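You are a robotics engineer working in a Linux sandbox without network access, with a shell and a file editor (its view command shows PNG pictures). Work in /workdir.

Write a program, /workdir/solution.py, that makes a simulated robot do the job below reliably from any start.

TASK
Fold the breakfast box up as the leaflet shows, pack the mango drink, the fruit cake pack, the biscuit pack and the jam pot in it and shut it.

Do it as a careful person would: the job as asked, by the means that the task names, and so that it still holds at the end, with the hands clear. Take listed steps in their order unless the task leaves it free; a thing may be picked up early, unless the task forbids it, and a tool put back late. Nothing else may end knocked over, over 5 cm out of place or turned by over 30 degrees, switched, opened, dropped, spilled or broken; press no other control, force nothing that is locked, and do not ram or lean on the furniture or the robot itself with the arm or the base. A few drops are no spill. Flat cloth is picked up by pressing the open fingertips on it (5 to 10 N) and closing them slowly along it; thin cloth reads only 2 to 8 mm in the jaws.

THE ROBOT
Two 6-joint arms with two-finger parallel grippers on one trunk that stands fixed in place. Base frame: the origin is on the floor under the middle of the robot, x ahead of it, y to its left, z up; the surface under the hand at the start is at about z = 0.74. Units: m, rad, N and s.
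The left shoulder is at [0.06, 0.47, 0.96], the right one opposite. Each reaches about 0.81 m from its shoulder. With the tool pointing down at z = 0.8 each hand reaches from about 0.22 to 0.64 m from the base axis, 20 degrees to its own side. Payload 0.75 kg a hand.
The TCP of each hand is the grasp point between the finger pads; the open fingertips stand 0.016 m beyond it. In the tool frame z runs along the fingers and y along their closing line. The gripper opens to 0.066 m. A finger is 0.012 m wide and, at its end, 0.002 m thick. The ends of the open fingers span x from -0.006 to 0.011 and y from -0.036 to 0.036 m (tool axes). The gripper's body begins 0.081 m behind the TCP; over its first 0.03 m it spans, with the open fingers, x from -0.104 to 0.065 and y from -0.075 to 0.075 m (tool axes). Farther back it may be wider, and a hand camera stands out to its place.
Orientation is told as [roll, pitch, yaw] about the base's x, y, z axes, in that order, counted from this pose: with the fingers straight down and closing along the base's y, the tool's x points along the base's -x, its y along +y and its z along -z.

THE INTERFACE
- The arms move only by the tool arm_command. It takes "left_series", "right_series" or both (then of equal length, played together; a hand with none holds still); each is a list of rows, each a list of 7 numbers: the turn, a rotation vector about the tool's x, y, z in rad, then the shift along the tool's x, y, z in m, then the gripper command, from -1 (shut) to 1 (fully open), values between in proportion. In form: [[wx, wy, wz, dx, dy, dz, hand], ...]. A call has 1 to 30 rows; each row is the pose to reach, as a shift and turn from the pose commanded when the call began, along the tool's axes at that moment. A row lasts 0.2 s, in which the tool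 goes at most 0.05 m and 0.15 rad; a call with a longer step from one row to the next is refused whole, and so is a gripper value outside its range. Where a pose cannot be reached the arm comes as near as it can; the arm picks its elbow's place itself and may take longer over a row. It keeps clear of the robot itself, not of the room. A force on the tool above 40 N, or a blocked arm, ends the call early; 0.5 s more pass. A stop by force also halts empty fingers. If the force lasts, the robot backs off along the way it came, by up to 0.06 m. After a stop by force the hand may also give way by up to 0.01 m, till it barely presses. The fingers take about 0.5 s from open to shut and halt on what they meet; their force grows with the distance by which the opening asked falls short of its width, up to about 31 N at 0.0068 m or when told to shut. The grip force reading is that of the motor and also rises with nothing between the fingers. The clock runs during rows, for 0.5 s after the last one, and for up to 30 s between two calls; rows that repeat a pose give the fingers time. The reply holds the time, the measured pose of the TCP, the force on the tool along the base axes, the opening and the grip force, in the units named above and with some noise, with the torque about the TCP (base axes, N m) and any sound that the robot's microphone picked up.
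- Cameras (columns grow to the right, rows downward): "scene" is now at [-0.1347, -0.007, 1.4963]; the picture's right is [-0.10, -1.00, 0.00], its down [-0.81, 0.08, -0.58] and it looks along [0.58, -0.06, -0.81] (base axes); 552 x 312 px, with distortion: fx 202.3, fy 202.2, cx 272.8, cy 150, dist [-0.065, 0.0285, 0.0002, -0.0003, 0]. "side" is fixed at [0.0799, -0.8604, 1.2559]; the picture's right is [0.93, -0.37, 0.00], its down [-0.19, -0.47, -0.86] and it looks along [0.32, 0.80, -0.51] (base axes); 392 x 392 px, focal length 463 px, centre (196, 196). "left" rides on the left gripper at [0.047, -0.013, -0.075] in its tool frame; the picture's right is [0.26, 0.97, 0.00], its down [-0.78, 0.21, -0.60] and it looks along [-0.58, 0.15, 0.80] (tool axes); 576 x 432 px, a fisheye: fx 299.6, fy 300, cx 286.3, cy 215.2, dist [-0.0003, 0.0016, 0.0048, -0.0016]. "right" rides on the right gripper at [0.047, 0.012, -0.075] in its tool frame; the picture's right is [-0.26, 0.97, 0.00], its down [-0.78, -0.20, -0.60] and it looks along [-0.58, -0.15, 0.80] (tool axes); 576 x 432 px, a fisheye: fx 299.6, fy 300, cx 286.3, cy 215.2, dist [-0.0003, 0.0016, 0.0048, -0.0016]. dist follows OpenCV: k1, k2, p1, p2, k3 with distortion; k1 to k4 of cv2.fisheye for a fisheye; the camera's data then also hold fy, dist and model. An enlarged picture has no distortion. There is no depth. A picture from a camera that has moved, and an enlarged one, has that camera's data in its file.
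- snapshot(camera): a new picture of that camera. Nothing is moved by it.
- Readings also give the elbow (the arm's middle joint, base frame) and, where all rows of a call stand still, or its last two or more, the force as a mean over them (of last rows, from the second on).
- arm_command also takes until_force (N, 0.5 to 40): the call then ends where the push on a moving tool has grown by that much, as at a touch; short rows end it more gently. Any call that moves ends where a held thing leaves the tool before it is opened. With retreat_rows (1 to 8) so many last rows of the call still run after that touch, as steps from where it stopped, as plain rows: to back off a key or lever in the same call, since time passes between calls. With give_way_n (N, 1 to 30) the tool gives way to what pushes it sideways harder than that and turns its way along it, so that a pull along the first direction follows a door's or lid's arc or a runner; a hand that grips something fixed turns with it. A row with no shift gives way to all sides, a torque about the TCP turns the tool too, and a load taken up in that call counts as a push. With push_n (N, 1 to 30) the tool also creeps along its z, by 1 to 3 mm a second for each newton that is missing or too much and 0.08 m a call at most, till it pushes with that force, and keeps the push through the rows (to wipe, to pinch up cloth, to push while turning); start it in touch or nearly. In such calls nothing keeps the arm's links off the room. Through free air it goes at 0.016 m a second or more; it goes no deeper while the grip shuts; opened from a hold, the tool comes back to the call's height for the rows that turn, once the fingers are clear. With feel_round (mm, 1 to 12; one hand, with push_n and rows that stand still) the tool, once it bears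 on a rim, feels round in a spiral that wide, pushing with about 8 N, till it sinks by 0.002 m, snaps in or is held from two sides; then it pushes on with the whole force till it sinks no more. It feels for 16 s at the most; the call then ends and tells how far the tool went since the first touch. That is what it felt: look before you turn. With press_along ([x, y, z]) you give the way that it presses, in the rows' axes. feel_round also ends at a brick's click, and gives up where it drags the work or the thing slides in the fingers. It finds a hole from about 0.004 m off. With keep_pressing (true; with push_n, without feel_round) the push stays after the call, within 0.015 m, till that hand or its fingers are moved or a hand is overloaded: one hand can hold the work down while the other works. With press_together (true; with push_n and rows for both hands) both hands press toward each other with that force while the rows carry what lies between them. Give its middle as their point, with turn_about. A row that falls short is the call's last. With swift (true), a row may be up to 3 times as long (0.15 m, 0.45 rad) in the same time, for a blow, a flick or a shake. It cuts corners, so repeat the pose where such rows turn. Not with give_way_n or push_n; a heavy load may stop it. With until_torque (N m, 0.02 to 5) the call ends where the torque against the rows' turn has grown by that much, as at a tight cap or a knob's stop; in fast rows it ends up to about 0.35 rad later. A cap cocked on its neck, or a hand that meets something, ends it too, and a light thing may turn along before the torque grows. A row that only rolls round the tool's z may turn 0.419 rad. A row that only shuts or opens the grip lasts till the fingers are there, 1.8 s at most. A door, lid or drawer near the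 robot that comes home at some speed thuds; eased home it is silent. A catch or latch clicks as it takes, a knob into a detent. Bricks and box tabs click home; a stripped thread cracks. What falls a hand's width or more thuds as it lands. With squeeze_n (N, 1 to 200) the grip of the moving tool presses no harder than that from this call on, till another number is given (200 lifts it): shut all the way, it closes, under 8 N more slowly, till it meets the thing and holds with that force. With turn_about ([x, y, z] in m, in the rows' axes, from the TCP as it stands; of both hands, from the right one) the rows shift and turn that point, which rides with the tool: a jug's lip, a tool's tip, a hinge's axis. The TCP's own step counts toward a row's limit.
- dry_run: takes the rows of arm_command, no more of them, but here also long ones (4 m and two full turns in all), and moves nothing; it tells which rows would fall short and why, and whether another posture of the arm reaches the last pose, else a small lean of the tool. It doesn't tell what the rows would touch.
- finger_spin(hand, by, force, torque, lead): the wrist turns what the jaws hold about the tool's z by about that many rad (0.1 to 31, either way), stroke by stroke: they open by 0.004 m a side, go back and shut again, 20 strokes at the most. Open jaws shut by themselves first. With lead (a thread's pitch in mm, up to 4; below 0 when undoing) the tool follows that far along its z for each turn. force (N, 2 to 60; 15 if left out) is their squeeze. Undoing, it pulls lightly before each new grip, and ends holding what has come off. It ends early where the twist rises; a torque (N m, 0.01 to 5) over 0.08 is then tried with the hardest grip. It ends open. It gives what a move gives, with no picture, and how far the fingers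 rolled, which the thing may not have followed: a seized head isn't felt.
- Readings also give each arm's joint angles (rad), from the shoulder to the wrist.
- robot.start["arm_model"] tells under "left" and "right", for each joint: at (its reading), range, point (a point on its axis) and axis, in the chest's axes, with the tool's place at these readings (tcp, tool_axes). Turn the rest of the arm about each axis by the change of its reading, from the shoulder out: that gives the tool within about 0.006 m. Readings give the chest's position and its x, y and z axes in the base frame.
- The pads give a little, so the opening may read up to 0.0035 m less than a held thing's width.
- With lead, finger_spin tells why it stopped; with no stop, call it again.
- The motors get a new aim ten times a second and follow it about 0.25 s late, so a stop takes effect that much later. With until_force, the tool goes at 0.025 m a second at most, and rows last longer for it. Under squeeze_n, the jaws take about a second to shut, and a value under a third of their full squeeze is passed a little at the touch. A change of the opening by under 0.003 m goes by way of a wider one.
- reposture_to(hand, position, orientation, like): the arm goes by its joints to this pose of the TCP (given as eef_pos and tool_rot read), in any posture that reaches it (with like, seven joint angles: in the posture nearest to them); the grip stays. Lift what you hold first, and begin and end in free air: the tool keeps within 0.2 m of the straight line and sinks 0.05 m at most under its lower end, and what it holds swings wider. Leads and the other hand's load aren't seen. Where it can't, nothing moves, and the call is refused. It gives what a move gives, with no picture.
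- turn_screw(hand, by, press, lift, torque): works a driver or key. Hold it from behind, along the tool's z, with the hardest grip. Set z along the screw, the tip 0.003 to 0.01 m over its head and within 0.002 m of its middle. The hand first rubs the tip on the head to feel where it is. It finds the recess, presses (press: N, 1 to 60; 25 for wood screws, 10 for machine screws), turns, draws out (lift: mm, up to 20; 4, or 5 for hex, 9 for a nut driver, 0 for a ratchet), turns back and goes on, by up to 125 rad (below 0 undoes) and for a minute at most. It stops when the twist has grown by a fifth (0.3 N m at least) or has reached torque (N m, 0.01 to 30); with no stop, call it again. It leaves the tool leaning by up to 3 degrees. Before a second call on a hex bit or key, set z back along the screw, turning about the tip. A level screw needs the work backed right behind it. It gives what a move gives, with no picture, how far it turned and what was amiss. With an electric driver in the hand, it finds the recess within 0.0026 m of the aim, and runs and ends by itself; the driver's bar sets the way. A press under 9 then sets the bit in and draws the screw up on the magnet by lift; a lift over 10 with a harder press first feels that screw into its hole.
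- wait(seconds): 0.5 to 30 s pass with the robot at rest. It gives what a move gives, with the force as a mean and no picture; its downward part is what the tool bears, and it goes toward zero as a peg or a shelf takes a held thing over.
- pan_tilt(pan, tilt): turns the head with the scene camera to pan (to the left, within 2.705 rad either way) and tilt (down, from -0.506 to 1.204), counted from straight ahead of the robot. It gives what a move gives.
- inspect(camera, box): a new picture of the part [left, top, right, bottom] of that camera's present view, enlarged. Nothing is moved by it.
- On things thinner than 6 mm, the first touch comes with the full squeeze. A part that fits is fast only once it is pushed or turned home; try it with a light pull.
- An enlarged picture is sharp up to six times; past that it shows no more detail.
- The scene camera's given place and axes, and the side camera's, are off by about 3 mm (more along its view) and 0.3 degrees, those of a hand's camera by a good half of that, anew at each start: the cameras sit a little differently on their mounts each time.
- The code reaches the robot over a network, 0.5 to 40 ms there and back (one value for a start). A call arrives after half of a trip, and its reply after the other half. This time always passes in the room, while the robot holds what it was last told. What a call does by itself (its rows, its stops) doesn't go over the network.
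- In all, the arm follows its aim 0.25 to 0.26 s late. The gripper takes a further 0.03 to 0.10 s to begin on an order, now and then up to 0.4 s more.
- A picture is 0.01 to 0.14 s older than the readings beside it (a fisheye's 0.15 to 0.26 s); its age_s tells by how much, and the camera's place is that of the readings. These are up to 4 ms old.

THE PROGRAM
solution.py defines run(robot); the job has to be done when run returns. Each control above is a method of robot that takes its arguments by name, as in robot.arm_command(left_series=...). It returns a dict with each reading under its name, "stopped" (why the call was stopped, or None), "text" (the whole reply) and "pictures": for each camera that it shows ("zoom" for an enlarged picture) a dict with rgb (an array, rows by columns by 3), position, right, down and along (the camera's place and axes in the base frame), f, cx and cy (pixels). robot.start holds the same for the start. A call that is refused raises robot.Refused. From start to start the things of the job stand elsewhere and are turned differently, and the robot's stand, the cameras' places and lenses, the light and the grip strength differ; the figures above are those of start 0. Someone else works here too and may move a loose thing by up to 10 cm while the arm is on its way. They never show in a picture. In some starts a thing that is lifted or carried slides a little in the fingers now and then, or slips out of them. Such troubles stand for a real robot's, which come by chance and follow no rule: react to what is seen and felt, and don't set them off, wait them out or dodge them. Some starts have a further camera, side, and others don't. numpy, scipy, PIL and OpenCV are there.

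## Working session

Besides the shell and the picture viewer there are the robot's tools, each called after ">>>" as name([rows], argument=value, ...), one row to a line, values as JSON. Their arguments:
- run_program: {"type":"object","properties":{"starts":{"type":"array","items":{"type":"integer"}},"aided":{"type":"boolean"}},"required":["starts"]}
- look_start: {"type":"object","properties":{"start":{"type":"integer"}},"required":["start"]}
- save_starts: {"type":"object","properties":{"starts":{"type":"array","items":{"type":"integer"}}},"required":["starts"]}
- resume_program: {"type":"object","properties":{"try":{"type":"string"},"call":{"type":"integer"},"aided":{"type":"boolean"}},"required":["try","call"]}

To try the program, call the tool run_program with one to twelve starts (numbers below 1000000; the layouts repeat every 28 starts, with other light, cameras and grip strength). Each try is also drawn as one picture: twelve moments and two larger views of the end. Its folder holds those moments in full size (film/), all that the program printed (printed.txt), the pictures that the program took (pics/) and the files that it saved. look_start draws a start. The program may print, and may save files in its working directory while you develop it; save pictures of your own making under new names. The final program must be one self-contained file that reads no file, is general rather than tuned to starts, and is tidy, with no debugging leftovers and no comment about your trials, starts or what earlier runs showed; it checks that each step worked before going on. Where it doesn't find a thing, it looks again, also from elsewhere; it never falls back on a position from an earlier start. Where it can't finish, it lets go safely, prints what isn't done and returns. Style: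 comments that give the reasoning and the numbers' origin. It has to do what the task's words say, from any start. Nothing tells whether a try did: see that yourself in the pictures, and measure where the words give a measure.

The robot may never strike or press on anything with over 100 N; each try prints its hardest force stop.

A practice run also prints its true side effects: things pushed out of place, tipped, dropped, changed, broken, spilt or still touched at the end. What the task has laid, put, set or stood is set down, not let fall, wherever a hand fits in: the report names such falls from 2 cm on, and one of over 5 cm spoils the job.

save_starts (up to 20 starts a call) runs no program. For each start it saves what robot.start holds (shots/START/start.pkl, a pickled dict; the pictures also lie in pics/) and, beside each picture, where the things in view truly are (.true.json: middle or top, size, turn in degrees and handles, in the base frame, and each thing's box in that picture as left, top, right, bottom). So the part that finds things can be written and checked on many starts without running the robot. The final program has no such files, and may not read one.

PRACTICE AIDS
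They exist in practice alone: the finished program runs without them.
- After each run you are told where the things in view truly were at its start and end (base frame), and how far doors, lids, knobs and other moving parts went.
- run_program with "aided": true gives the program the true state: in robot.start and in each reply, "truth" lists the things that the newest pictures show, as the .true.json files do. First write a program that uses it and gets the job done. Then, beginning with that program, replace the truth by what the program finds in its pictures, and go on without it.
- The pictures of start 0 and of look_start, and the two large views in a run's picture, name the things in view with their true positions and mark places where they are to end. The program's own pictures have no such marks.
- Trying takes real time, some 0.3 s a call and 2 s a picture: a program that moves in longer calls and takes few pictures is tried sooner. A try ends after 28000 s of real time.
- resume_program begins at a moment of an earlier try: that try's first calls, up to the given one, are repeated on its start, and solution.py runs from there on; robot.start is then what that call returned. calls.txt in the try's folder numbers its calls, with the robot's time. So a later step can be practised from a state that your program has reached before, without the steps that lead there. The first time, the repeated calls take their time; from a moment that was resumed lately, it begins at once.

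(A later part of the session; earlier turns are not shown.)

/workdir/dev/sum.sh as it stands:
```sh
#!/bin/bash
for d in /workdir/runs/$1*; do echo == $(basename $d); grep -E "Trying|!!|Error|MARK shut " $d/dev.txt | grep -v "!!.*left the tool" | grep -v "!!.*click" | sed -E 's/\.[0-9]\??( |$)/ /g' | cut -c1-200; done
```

```bash
cd /workdir; cp -r src keep/src_058; dev/sum.sh 058
```

```text
== 058_start1
   !! 351 row 18 (right hand): the force on the tool passed its limit at 41 N (the readings are from after the stop) 
Trying again: stopped in row 18 (right hand): the force on the tool passed its limit at 41 N (the readings are from after the stop).
Trying again: the box is not where it was.
Trying again: the left hand cannot reach [0.411 0.069 0.848] [ 0.8448  1.2299  0.1973  0.0103  2.0831 -0.5599].
Trying again: the left hand cannot reach [0.411 0.069 0.848] [ 0.8455  1.2298  0.1973  0.0094  2.0833 -0.5615].
Trying again: the left hand cannot reach [0.411 0.069 0.848] [ 0.8446  1.2299  0.1973  0.0103  2.0831 -0.56  ].
experiment:1556 work:1454 attempt:1434 shut_lid:1128 travel:624 move:182 Error Failed('the left hand cannot reach [0.411 0.07  0.848] [ 0.8447  1.2298  0.1973  0.0102  2.0831 -0.5601]')
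== 058_start14
   !! 334 row 18 (right hand): the force on the tool passed its limit at 40 N (the readings are from after the stop) 
Trying again: stopped in row 18 (right hand): the force on the tool passed its limit at 40 N (the readings are from after the stop).
   !! 346 row 18 (right hand): the force on the tool passed its limit at 44 N (the readings are from after the stop) 
Trying again: stopped in row 18 (right hand): the force on the tool passed its limit at 44 N (the readings are from after the stop).
   !! 358 row 19 (right hand): the force on the tool passed its limit at 43 N (the readings are from after the stop) 
Trying again: stopped in row 19 (right hand): the force on the tool passed its limit at 43 N (the readings are from after the stop).
   !! 370 row 18 (right hand): the force on the tool passed its limit at 42 N (the readings are from after the stop) 
Trying again: stopped in row 18 (right hand): the force on the tool passed its limit at 42 N (the readings are from after the stop).
   !! 382 row 20 (right hand): the force on the tool passed its limit at 40 N (the readings are from after the stop) 
Trying again: stopped in row 20 (right hand): the force on the tool passed its limit at 40 N (the readings are from after the stop).
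   !! 394 row 20 (right hand): the force on the tool passed its limit at 40 N (the readings are from after the stop) 
experiment:1556 work:1454 attempt:1434 shut_lid:1131 move:201 Error Failed('stopped in row 20 (right hand): the force on the tool passed its limit at 40 N (the readings are from after the stop)')
== 058_start16
   !! 337 row 18 (right hand): the force on the tool passed its limit at 40 N (the readings are from after the stop) 
Trying again: stopped in row 18 (right hand): the force on the tool passed its limit at 40 N (the readings are from after the stop).
   !! 349 row 18 (right hand): the force on the tool passed its limit at 46 N (the readings are from after the stop) 
Trying again: stopped in row 18 (right hand): the force on the tool passed its limit at 46 N (the readings are from after the stop).
   !! 361 row 18 (right hand): the force on the tool passed its limit at 44 N (the readings are from after the stop) 
Trying again: stopped in row 18 (right hand): the force on the tool passed its limit at 44 N (the readings are from after the stop).
   !! 373 row 18 (right hand): the force on the tool passed its limit at 42 N (the readings are from after the stop) 
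Trying again: stopped in row 18 (right hand): the force on the tool passed its limit at 42 N (the readings are from after the stop).
   !! 385 row 19 (right hand): the force on the tool passed its limit at 40 N (the readings are from after the stop) 
Trying again: stopped in row 19 (right hand): the force on the tool passed its limit at 40 N (the readings are from after the stop).
   !! 397 row 19 (right hand): the force on the tool passed its limit at 40 N (the readings are from after the stop) 
experiment:1556 work:1454 attempt:1434 shut_lid:1131 move:201 Error Failed('stopped in row 19 (right hand): the force on the tool passed its limit at 40 N (the readings are from after the stop)')
== 058_start17
   !! 357 row 18 (right hand): the force on the tool passed its limit at 45 N (the readings are from after the stop) 
Trying again: stopped in row 18 (right hand): the force on the tool passed its limit at 45 N (the readings are from after the stop).
   !! 369 row 18 (right hand): the force on the tool passed its limit at 45 N (the readings are from after the stop) 
Trying again: stopped in row 18 (right hand): the force on the tool passed its limit at 45 N (the readings are from after the stop).
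   !! 381 row 19 (right hand): the force on the tool passed its limit at 44 N (the readings are from after the stop) 
Trying again: stopped in row 19 (right hand): the force on the tool passed its limit at 44 N (the readings are from after the stop).
   !! 393 row 18 (right hand): the force on the tool passed its limit at 43 N (the readings are from after the stop) 
Trying again: stopped in row 18 (right hand): the force on the tool passed its limit at 43 N (the readings are from after the stop).
   !! 405 row 19 (right hand): the force on the tool passed its limit at 40 N (the readings are from after the stop) 
Trying again: stopped in row 19 (right hand): the force on the tool passed its limit at 40 N (the readings are from after the stop).
   !! 417 row 19 (right hand): the force on the tool passed its limit at 40 N (the readings are from after the stop) 
experiment:1556 work:1454 attempt:1434 shut_lid:1131 move:201 Error Failed('stopped in row 19 (right hand): the force on the tool passed its limit at 40 N (the readings are from after the stop)')
== 058_start18
   !! 325 row 18 (right hand): the force on the tool passed its limit at 40 N (the readings are from after the stop) 
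Trying again: stopped in row 18 (right hand): the force on the tool passed its limit at 40 N (the readings are from after the stop).
   !! 337 row 18 (right hand): the force on the tool passed its limit at 44 N (the readings are from after the stop) 
Trying again: stopped in row 18 (right hand): the force on the tool passed its limit at 44 N (the readings are from after the stop).
   !! 349 row 19 (right hand): the force on the tool passed its limit at 44 N (the readings are from after the stop) 
Trying again: stopped in row 19 (right hand): the force on the tool passed its limit at 44 N (the readings are from after the stop).
   !! 361 row 18 (right hand): the force on the tool passed its limit at 41 N (the readings are from after the stop) 
Trying again: stopped in row 18 (right hand): the force on the tool passed its limit at 41 N (the readings are from after the stop).
   !! 373 row 19 (right hand): the force on the tool passed its limit at 40 N (the readings are from after the stop) 
Trying again: stopped in row 19 (right hand): the force on the tool passed its limit at 40 N (the readings are from after the stop).
   !! 385 row 20 (right hand): the force on the tool passed its limit at 40 N (the readings are from after the stop) 
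experiment:1556 work:1454 attempt:1434 shut_lid:1131 move:201 Error Failed('stopped in row 20 (right hand): the force on the tool passed its limit at 40 N (the readings are from after the stop)')
== 058_start19
Trying again: the biscuit pack is not under the hand.
   !! 370 row 17 (right hand): the force on the tool passed its limit at 40 N (the readings are from after the stop) 
Trying again: stopped in row 17 (right hand): the force on the tool passed its limit at 40 N (the readings are from after the stop).
   !! 382 row 17 (right hand): the force on the tool passed its limit at 46 N (the readings are from after the stop) 
Trying again: stopped in row 17 (right hand): the force on the tool passed its limit at 46 N (the readings are from after the stop).
   !! 394 row 19 (right hand): the force on the tool passed its limit at 46 N (the readings are from after the stop) 
Trying again: stopped in row 19 (right hand): the force on the tool passed its limit at 46 N (the readings are from after the stop).
   !! 406 row 19 (right hand): the force on the tool passed its limit at 43 N (the readings are from after the stop) 
Trying again: stopped in row 19 (right hand): the force on the tool passed its limit at 43 N (the readings are from after the stop).
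   !! 418 row 19 (right hand): the force on the tool passed its limit at 41 N (the readings are from after the stop) 
Trying again: stopped in row 19 (right hand): the force on the tool passed its limit at 41 N (the readings are from after the stop).
   !! 430 row 20 (right hand): the force on the tool passed its limit at 40 N (the readings are from after the stop) 
experiment:1556 work:1454 attempt:1434 shut_lid:1131 move:201 Error Failed('stopped in row 20 (right hand): the force on the tool passed its limit at 40 N (the readings are from after the stop)')
== 058_start20
Trying again: stopped in row 3 (left hand): the held thing left the tool.
   !! 370 row 18 (right hand): the force on the tool passed its limit at 40 N (the readings are from after the stop) 
Trying again: stopped in row 18 (right hand): the force on the tool passed its limit at 40 N (the readings are from after the stop).
   !! 382 row 18 (right hand): the force on the tool passed its limit at 43 N (the readings are from after the stop) 
Trying again: stopped in row 18 (right hand): the force on the tool passed its limit at 43 N (the readings are from after the stop).
   !! 394 row 18 (right hand): the force on the tool passed its limit at 43 N (the readings are from after the stop) 
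Trying again: stopped in row 18 (right hand): the force on the tool passed its limit at 43 N (the readings are from after the stop).
   !! 406 row 18 (right hand): the force on the tool passed its limit at 41 N (the readings are from after the stop) 
Trying again: stopped in row 18 (right hand): the force on the tool passed its limit at 41 N (the readings are from after the stop).
   !! 418 row 19 (right hand): the force on the tool passed its limit at 40 N (the readings are from after the stop) 
Trying again: stopped in row 19 (right hand): the force on the tool passed its limit at 40 N (the readings are from after the stop).
   !! 430 row 19 (right hand): the force on the tool passed its limit at 40 N (the readings are from after the stop) 
experiment:1556 work:1454 attempt:1434 shut_lid:1131 move:201 Error Failed('stopped in row 19 (right hand): the force on the tool passed its limit at 40 N (the readings are from after the stop)')
== 058_start23
Trying again: stopped in row 14 (left hand): the held thing left the tool.
   !! 362 row 18 (right hand): the force on the tool passed its limit at 40 N (the readings are from after the stop) 
Trying again: stopped in row 18 (right hand): the force on the tool passed its limit at 40 N (the readings are from after the stop).
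   !! 374 row 19 (right hand): the force on the tool passed its limit at 44 N (the readings are from after the stop) 
Trying again: stopped in row 19 (right hand): the force on the tool passed its limit at 44 N (the readings are from after the stop).
   !! 386 row 19 (right hand): the force on the tool passed its limit at 44 N (the readings are from after the stop) 
Trying again: stopped in row 19 (right hand): the force on the tool passed its limit at 44 N (the readings are from after the stop).
   !! 398 row 18 (right hand): the force on the tool passed its limit at 42 N (the readings are from after the stop) 
Trying again: stopped in row 18 (right hand): the force on the tool passed its limit at 42 N (the readings are from after the stop).
   !! 410 row 19 (right hand): the force on the tool passed its limit at 40 N (the readings are from after the stop) 
Trying again: stopped in row 19 (right hand): the force on the tool passed its limit at 40 N (the readings are from after the stop).
   !! 422 row 20 (right hand): the force on the tool passed its limit at 40 N (the readings are from after the stop) 
experiment:1556 work:1454 attempt:1434 shut_lid:1131 move:201 Error Failed('stopped in row 20 (right hand): the force on the tool passed its limit at 40 N (the readings are from after the stop)')
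== 058_start24
   !! 337 row 19 (right hand): the force on the tool passed its limit at 49 N (the readings are from after the stop) 
Trying again: stopped in row 19 (right hand): the force on the tool passed its limit at 49 N (the readings are from after the stop).
   !! 349 row 18 (right hand): the force on the tool passed its limit at 45 N (the readings are from after the stop) 
Trying again: stopped in row 18 (right hand): the force on the tool passed its limit at 45 N (the readings are from after the stop).
   !! 361 row 18 (right hand): the force on the tool passed its limit at 42 N (the readings are from after the stop) 
Trying again: stopped in row 18 (right hand): the force on the tool passed its limit at 42 N (the readings are from after the stop).
   !! 373 row 18 (right hand): the force on the tool passed its limit at 41 N (the readings are from after the stop) 
Trying again: stopped in row 18 (right hand): the force on the tool passed its limit at 41 N (the readings are from after the stop).
   !! 385 row 19 (right hand): the force on the tool passed its limit at 40 N (the readings are from after the stop) 
Trying again: stopped in row 19 (right hand): the force on the tool passed its limit at 40 N (the readings are from after the stop).
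   !! 397 row 19 (right hand): the force on the tool passed its limit at 40 N (the readings are from after the stop) 
experiment:1556 work:1454 attempt:1434 shut_lid:1131 move:201 Error Failed('stopped in row 19 (right hand): the force on the tool passed its limit at 40 N (the readings are from after the stop)')
== 058_start25
   !! 328 row 18 (right hand): the force on the tool passed its limit at 46 N (the readings are from after the stop) 
Trying again: stopped in row 18 (right hand): the force on the tool passed its limit at 46 N (the readings are from after the stop).
   !! 340 row 18 (right hand): the force on the tool passed its limit at 43 N (the readings are from after the stop) 
Trying again: stopped in row 18 (right hand): the force on the tool passed its limit at 43 N (the readings are from after the stop).
   !! 352 row 19 (right hand): the force on the tool passed its limit at 41 N (the readings are from after the stop) 
Trying again: stopped in row 19 (right hand): the force on the tool passed its limit at 41 N (the readings are from after the stop).
   !! 364 row 19 (right hand): the force on the tool passed its limit at 42 N (the readings are from after the stop) 
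Trying again: stopped in row 19 (right hand): the force on the tool passed its limit at 42 N (the readings are from after the stop).
   !! 376 row 19 (right hand): the force on the tool passed its limit at 40 N (the readings are from after the stop) 
Trying again: stopped in row 19 (right hand): the force on the tool passed its limit at 40 N (the readings are from after the stop).
   !! 388 row 20 (right hand): the force on the tool passed its limit at 40 N (the readings are from after the stop) 
experiment:1556 work:1454 attempt:1434 shut_lid:1131 move:201 Error Failed('stopped in row 20 (right hand): the force on the tool passed its limit at 40 N (the readings are from after the stop)')
== 058_start6
   !! 325 row 18 (left hand): the force on the tool passed its limit at 41 N (the readings are from after the stop) 
Trying again: stopped in row 18 (left hand): the force on the tool passed its limit at 41 N (the readings are from after the stop).
   !! 337 row 18 (left hand): the force on the tool passed its limit at 48 N (the readings are from after the stop) 
Trying again: stopped in row 18 (left hand): the force on the tool passed its limit at 48 N (the readings are from after the stop).
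   !! 349 row 19 (left hand): the force on the tool passed its limit at 44 N (the readings are from after the stop) 
Trying again: stopped in row 19 (left hand): the force on the tool passed its limit at 44 N (the readings are from after the stop).
   !! 361 row 19 (left hand): the force on the tool passed its limit at 42 N (the readings are from after the stop) 
Trying again: stopped in row 19 (left hand): the force on the tool passed its limit at 42 N (the readings are from after the stop).
   !! 373 row 19 (left hand): the force on the tool passed its limit at 41 N (the readings are from after the stop) 
Trying again: stopped in row 19 (left hand): the force on the tool passed its limit at 41 N (the readings are from after the stop).
   !! 385 row 20 (left hand): the force on the tool passed its limit at 40 N (the readings are from after the stop) 
experiment:1556 work:1454 attempt:1434 shut_lid:1131 move:201 Error Failed('stopped in row 20 (left hand): the force on the tool passed its limit at 40 N (the readings are from after the stop)')
== 058_start7
   !! 339 row 18 (right hand): the force on the tool passed its limit at 40 N (the readings are from after the stop) 
Trying again: stopped in row 18 (right hand): the force on the tool passed its limit at 40 N (the readings are from after the stop).
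   !! 351 row 18 (right hand): the force on the tool passed its limit at 43 N (the readings are from after the stop) 
Trying again: stopped in row 18 (right hand): the force on the tool passed its limit at 43 N (the readings are from after the stop).
   !! 363 row 18 (right hand): the force on the tool passed its limit at 42 N (the readings are from after the stop) 
Trying again: stopped in row 18 (right hand): the force on the tool passed its limit at 42 N (the readings are from after the stop).
   !! 375 row 18 (right hand): the force on the tool passed its limit at 43 N (the readings are from after the stop) 
Trying again: stopped in row 18 (right hand): the force on the tool passed its limit at 43 N (the readings are from after the stop).
   !! 387 row 18 (right hand): the force on the tool passed its limit at 40 N (the readings are from after the stop) 
Trying again: stopped in row 18 (right hand): the force on the tool passed its limit at 40 N (the readings are from after the stop).
   !! 399 row 19 (right hand): the force on the tool passed its limit at 40 N (the readings are from after the stop) 
experiment:1556 work:1454 attempt:1434 shut_lid:1131 move:201 Error Failed('stopped in row 19 (right hand): the force on the tool passed its limit at 40 N (the readings are from after the stop)')
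```

```bash
cd /workdir && cat src/g_lid.py
```

```text
class LidFolder(Folder):
    def grip_wall(self):
        arm = self.fore
        self.travel({arm: [self.on_wall(90, 44)], self.rear: self.parked(self.rear)}, height=self.headroom())
        if self.astray:
            self.reset()
        self.locate(arm, creases=['back'])
        self.move({arm: [self.on_wall(20, 44), self.on_wall()]}, hold=3)
        self.expect_card(arm, 'front wall')

    def release_wall(self):
        self.move({self.fore: [self.on_wall(z, 44) for z in (20, 20, 20, 90)]})

    def carry(self, x, y, turned, tilt=0):
        self.box.pose[:] = self.place(x, y, turned)
        self.move({self.fore: [self.on_wall(tilt=tilt)]}, step=0.015, swing=0.06, hold=1, carrying=True)

    def raise_lid(self):
        arm = self.rear

        def leading(tilt, back, gap=0, out=0):
            T, pivot = spin(X, tilt), np.array([0, -93, 0])
            R = hand(0, 0, 90 - tilt - back)
            return self.at(pivot + T @ (self.box.folded('lid', (0, 299 + out + back / 10, CARD / 2), back=back) - pivot), R, gap)

        self.grip_wall()
        self.travel({arm: [self.free(arm, 0.37, 0.42, 0.97, 180, 0, 40)]})
        self.move({self.fore: [self.on_wall(tilt=12)]}, swing=0.06)
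        self.carry(0.4, -0.02, -12, tilt=28)
        self.move({arm: [leading(27, -2, OPEN, 85)]})
        self.move({arm: [leading(27, -2, gap) for gap in (OPEN, OPEN, 45, 25, 10, 0)]}, step=0.02, hold=2)
        self.expect_card(arm, 'lid')
        states = (22, 8), (16, 20), (8, 36), (0, 52), (0, 66), (0, 80), (0, 94)
        self.move({self.fore: [self.on_wall(tilt=tilt) for tilt, _ in states], arm: [leading(*state) for state in states]},
                  step=0.02, swing=0.06, hold=5)
        self.say(arm, 'upright')
        self.move({arm: [leading(0, back) for back in (78, 63, 48)] + [leading(0, 48, 45), leading(0, 40, 45), leading(0, 33, 45, 80)]})
        self.box.angles.update(back=26)

    def present(self, ahead):
        """Holds the box by its front wall where the rear hand can work on the lid."""
        if self.tries:
            self.grip_wall()
        self.carry(ahead, -0.01, -10)
        self.locate(creases=['back'])

    def clamping(self, name, spot, heading, tilt, gap=0, out=0, **angles):
        """The fingertips on either side of a spot of the lid's panels; upright: the hand's axes when these stand up."""
        origin, *ends = self.box.folded(name, np.r_[np.zeros((1, 3)), np.eye(3)] + (*spot, CARD / 2), **angles)
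        R = (ends - origin).T @ spin(X, -90) @ hand(heading, tilt)
        return self.at(origin - out * R[:, 2], R, gap)

    def catch(self, name, spot, heading, tilt, back):
        """Comes down round the end of the sloping lid, leads it up to the angle back and grips it."""
        arm, box = self.rear, self.box
        R = hand(heading, 0, 14)

        def under(angle, beyond=0, up=0):
            point = box.folded(name, (spot[0], spot[1] + beyond, 0), back=angle) - up * R[:, 2]
            return self.at(point, R, OPEN, hand(heading).T @ Y * OPEN / 2)

        self.travel({arm: [under(9.5, 42, 110), under(9.5, 42)]}, height=self.headroom())
        self.move({arm: [under(11.5)] + [under(angle, -7) for angle in (20, 32, 44, back - 8)]
                   + [self.clamping(name, spot, heading, tilt, gap, -gap / 9, back=back) for gap in (OPEN, 45, 25, 10, 0)]},
                  step=0.02, hold=2)
        self.expect_card(arm, name)

    def fold_wing(self, side):
        s, name, arm = SIDES[side], side + ' wing', self.rear
        grip = name, (124 * s, 281), 90 + 90 * s, 26 * s
        ahead, back = {'near': (0.432, 68), 'far': (0.39, 58)}[side]

        def bent(angle, gap=0, out=0):
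            return self.clamping(*grip, gap, out, **{'back': back, name: angle})

        self.present(ahead)
        self.catch(*grip, back)
        self.move({arm: [bent(angle) for angle in range(8, 159, 15)]}, swing=0.135, hold=25)
        self.expect_card(arm, name)
        self.move({arm: [bent(angle) for angle in (136, 114, 92)] + [bent(92, 30)] * 3 + [bent(92, 30, 50)] * 2}, swing=0.135)
        self.box.angles.update({name: 88, 'back': 26})
        self.confirm(self.locate(creases=['back']), f'the {name} still stands out', **{name: 0})

    def fold_flap(self):
        arm = self.rear
        grip = 'flap', (0, 328), 0, 0

        def bent(back, angle, gap=0, out=0):
            return self.clamping(*grip, gap, out, back=back, flap=angle)

        self.present(0.39)
        self.catch(*grip, 70)
        self.move({arm: [bent(*state) for state in ((60, 25), (47, 50), (34, 72), (22, 92), (14, 110))]}, step=0.02, hold=8)
        self.say(arm, 'over')
        self.move({arm: [bent(26, 64)] + [bent(26, 64, 30)] * 3 + [bent(26, 64, 30, 60)] * 2}, step=0.02)
        self.box.angles.update(back=24, flap=60)
        self.confirm(self.locate(creases=['back']), 'the flap still stands out', flap=0)

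    def set_out(self):
        if self.tries:
            self.grip_wall()
        self.carry(*PLACES['packing'])
        self.release_wall()

    def shut_lid(self):
        fore, rear, box = self.fore, self.rear, self.box

        def behind(angle, radius, lean, force=0):
            point, normal = box.underside('back', (0, 91.5 + radius), back=angle)
            return self.at(point, hand(0, 0, lean), 0, (0, 2, 0), normal * force)

        def on_lid(angle, force=2, backing=0, radius=57, gap=OPEN):
            point, normal = box.underside('lid', (0, 142.7 + radius), back=90, lid=angle)
            lean = min(60, np.degrees(np.arccos((93.5 - point[1]) / (gap + 2))))
            return self.at(point, hand(0, 0, lean), gap, (0, gap / 2 + 2, 0), normal * force - Y * backing)

        def before(y, z, force=0):
            return self.at((0, y, z), hand(0, 0, -40), 0, (0, -2, 0), Y * force)

        def on_flap(lid, flap, force=0, away=0):
            point, normal = box.underside('flap', (0, 315.6 + 27), back=90, lid=lid, flap=flap)
            return before(*(point - away * normal)[1:], force)

        def slope(lid, flap):
            box.angles.update(back=90, lid=lid, flap=flap)
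            self.locate(creases=['lid'])
            self.note('slope', round(float(box.angles['lid']), 1))
            return box.angles['lid']

        self.park()
        self.travel({fore: [before(-115, 28)], rear: [behind(5, 255, 36)]})
        self.locate(creases=['back', 'lid'])
        self.move({fore: [before(-94, 28)]}, step=0.01)
        self.move({rear: [behind(*state) for state in ((6, 212, 36), (15, 203, 40), (30, 195, 48), (46, 170, 56), (56, 120, 60),
                                                       (60, 70, 60), (66, 46, 60, 1), (78, 42, 60, 3), (90, 41, 60, 4))]},
                  step=0.02, hold=8)
        self.say(rear, 'upright')
        self.move({rear: [on_lid(0, 2, 0, 5, 20), on_lid(18, 2, 0, 30, 40), on_lid(28), on_lid(38)]}, step=0.006)
        self.say(rear, 'astride')
        for angles in ((45, 52), (60, 66)):
            self.move({rear: [on_lid(angle) for angle in angles]}, step=0.004, hold=1)
            self.say(rear, (angles, round(1000 * float(np.linalg.norm(rear.aim[0] - rear.tip)))))
            if np.linalg.norm(rear.aim[0] - rear.tip) > 0.013:
                raise Failed('a wing sits on a side wall')
        for lid in (66, 62, 58):
            self.move({fore: [before(-150, 60)], rear: [on_lid(lid)]}, step=0.02, hold=1)
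            seen = slope(lid, 58)
            self.move({fore: [on_flap(seen, 30, away=15)]}, step=0.02)
            states = (45, 0), (62, 0), (84, 3), (108, 6)
            self.move({fore: [on_flap(seen, *state) for state in states], rear: [on_lid(lid, 1, 0.6 * force) for _, force in states]},
                      step=0.009, hold=1)
            self.say(fore, 'flap in')
            self.move({fore: [on_flap(79, 103, 6)], rear: [on_lid(81, 5, 3)]}, step=0.006, hold=1)
            self.say(fore, 'entered')
            if slope(79, 100) > 77.5:
                break
        else:
            raise Failed('the flap sits on the front wall')
        self.move({fore: [before(-100, 70), before(-100, 115)], rear: [on_lid(81, 5)]})
        self.say(fore, 'left')
        self.move({fore: [self.at((0, -62, z), hand(0, 0, -20), push=-force * UP) for z, force in ((110, 0), (80, 0), (54, 2))],
                   rear: [on_lid(81, 5)] * 2 + [on_lid(88)]}, step=0.012, hold=3)
        self.say(fore, 'down')
        self.move({arm: [self.raised(arm, 130)] for arm in self.arms})
        box.angles.update(back=90, lid=90, flap=90)
        self.park()
        self.call('wait', seconds=3)
        # From the head a lid that has sprung up is seen edge on, so both hands look as well.
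        self.move({arm: [self.at((0, 260 * self.way(arm), 90), hand(90 * self.way(arm)))] for arm in self.arms}, hold=2)
        views = self.locate(*self.arms)
        for otherwise in ({'lid': 50, 'back': 50}, {'lid': 75}, {'flap': 10}, {'near wing': 30}, {'far wing': 30}):
            self.confirm(views, 'the lid is not shut', **otherwise)
```

```bash
cd /workdir && diff keep/src_055/g_lid.py src/g_lid.py; cat dev/e13.py; cat mk.sh; cat dev/sum.sh; cat dev/t.sh; ls runs | tail -30
```

```text
26c26
<             return self.at(pivot + T @ (self.box.folded('lid', (0, 302 + out, CARD / 2), back=back) - pivot), R, gap)
---
>             return self.at(pivot + T @ (self.box.folded('lid', (0, 299 + out + back / 10, CARD / 2), back=back) - pivot), R, gap)
35c35
<         states = (22, 8), (16, 20), (8, 36), (0, 52), (0, 66), (0, 80), (0, 93)
---
>         states = (22, 8), (16, 20), (8, 36), (0, 52), (0, 66), (0, 80), (0, 94)
61c61
<             point = box.folded(name, (*spot, 0), back=angle) + beyond * Y - up * R[:, 2]
---
>             point = box.folded(name, (spot[0], spot[1] + beyond, 0), back=angle) - up * R[:, 2]
64,66c64,67
<         self.travel({arm: [under(11.5, 42, 110), under(11.5, 42)]}, height=self.headroom())
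<         self.move({arm: [under(angle) for angle in (11.5, 20, 32, 44, back - 8)]
<                    + [self.clamping(name, spot, heading, tilt, gap, back=back) for gap in (OPEN, 45, 25, 10, 0)]}, step=0.02, hold=2)
---
>         self.travel({arm: [under(9.5, 42, 110), under(9.5, 42)]}, height=self.headroom())
>         self.move({arm: [under(11.5)] + [under(angle, -7) for angle in (20, 32, 44, back - 8)]
>                    + [self.clamping(name, spot, heading, tilt, gap, -gap / 9, back=back) for gap in (OPEN, 45, 25, 10, 0)]},
>                   step=0.02, hold=2)
80c81
<         self.say(arm, 'over')
---
>         self.expect_card(arm, name)
109,114c110,117
<         def behind(y, z, gap=OPEN, lean=36, push=(0, 0, 0)):
<             return self.at((0, y, z), hand(0, 0, lean), gap, (0, gap / 2 + 2, 0), push)
< 
<         def on_lid(angle, force=2):
<             point, normal = box.underside('lid', (0, 142.7 + 57), back=90, lid=angle)
<             return behind(*point[1:], push=normal * force)
---
>         def behind(angle, radius, lean, force=0):
>             point, normal = box.underside('back', (0, 91.5 + radius), back=angle)
>             return self.at(point, hand(0, 0, lean), 0, (0, 2, 0), normal * force)
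> 
>         def on_lid(angle, force=2, backing=0, radius=57, gap=OPEN):
>             point, normal = box.underside('lid', (0, 142.7 + radius), back=90, lid=angle)
>             lean = min(60, np.degrees(np.arccos((93.5 - point[1]) / (gap + 2))))
>             return self.at(point, hand(0, 0, lean), gap, (0, gap / 2 + 2, 0), normal * force - Y * backing)
120c123
<             point, normal = box.underside('flap', (0, 315.6 + 22), back=90, lid=lid, flap=flap)
---
>             point, normal = box.underside('flap', (0, 315.6 + 27), back=90, lid=lid, flap=flap)
123c126,133
<         self.travel({fore: [before(-115, 28)], rear: [behind(345, 22, 0)]}, height=self.headroom())
---
>         def slope(lid, flap):
>             box.angles.update(back=90, lid=lid, flap=flap)
>             self.locate(creases=['lid'])
>             self.note('slope', round(float(box.angles['lid']), 1))
>             return box.angles['lid']
> 
>         self.park()
>         self.travel({fore: [before(-115, 28)], rear: [behind(5, 255, 36)]})
126,127c136,138
<         self.move({rear: [behind(91.5 + r * np.cos(np.radians(a)), r * np.sin(np.radians(a)), OPEN * (a > 40)) for a, r in (
<             (6, 212), (15, 203), (28, 198), (42, 192), (56, 180), (70, 155), (82, 125))] + [on_lid(0)]}, step=0.02)
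---
>         self.move({rear: [behind(*state) for state in ((6, 212, 36), (15, 203, 40), (30, 195, 48), (46, 170, 56), (56, 120, 60),
>                                                        (60, 70, 60), (66, 46, 60, 1), (78, 42, 60, 3), (90, 41, 60, 4))]},
>                   step=0.02, hold=8)
129,130c140,143
<         for angles in ((12, 24, 36), (44, 52), (61, 68)):
<             self.move({rear: [on_lid(angle) for angle in angles]}, step=0.006, hold=1)
---
>         self.move({rear: [on_lid(0, 2, 0, 5, 20), on_lid(18, 2, 0, 30, 40), on_lid(28), on_lid(38)]}, step=0.006)
>         self.say(rear, 'astride')
>         for angles in ((45, 52), (60, 66)):
>             self.move({rear: [on_lid(angle) for angle in angles]}, step=0.004, hold=1)
134,136c147,153
<         for lid in (68, 64, 60):
<             self.move({fore: [before(-135, 60), on_flap(lid, 30, away=15)], rear: [on_lid(lid)]}, step=0.02)
<             self.move({fore: [on_flap(lid, *state) for state in ((45, 0), (62, 0), (84, 3), (108, 7))]}, step=0.009, hold=1)
---
>         for lid in (66, 62, 58):
>             self.move({fore: [before(-150, 60)], rear: [on_lid(lid)]}, step=0.02, hold=1)
>             seen = slope(lid, 58)
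>             self.move({fore: [on_flap(seen, 30, away=15)]}, step=0.02)
>             states = (45, 0), (62, 0), (84, 3), (108, 6)
>             self.move({fore: [on_flap(seen, *state) for state in states], rear: [on_lid(lid, 1, 0.6 * force) for _, force in states]},
>                       step=0.009, hold=1)
138c155
<             self.move({fore: [on_flap(80, 102, 7)], rear: [on_lid(81, 5)]}, step=0.006, hold=1)
---
>             self.move({fore: [on_flap(79, 103, 6)], rear: [on_lid(81, 5, 3)]}, step=0.006, hold=1)
140c157
<             if self.where(fore)[2] < 64:
---
>             if slope(79, 100) > 77.5:
144c161
<         self.move({fore: [before(-100, 70), before(-100, 115)]})
---
>         self.move({fore: [before(-100, 70), before(-100, 115)], rear: [on_lid(81, 5)]})
def experiment(robot):
    j=Job(robot); j.work(); j.box_view(); mark(j,'shut')
#!/bin/bash
cd /workdir; cat src/*.py dev/harness.py dev/ex.py "$@" > solution.py
#!/bin/bash
for d in /workdir/runs/$1*; do echo == $(basename $d); grep -E "Trying|!!|Error|MARK shut " $d/dev.txt | grep -v "!!.*left the tool" | grep -v "!!.*click" | sed -E 's/\.[0-9]\??( |$)/ /g' | cut -c1-200; done
#!/bin/bash
# t.sh run from to : dev.txt without the wall angles
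sed 's/  */ /g' /workdir/runs/$1/dev.txt | sed -n "/${2:-.}/,/${3:-zzzz}/p" | sed -E 's/front=[0-9.?]+ top=[0-9.?]+ inner=[0-9.?]+//; s/(side|ear)[A-Z]+=[-0-9.?]+ //g' | cut -c1-170
053_start27
053_start6
053_start9
054_start6
055_start1
055_start10
055_start11
055_start12
055_start13
055_start14
055_start16
055_start3
055_start5
055_start6
055_start7
055_start8
056_start8
057_start8
058_start1
058_start14
058_start16
058_start17
058_start18
058_start19
058_start20
058_start23
058_start24
058_start25
058_start6
058_start7
```

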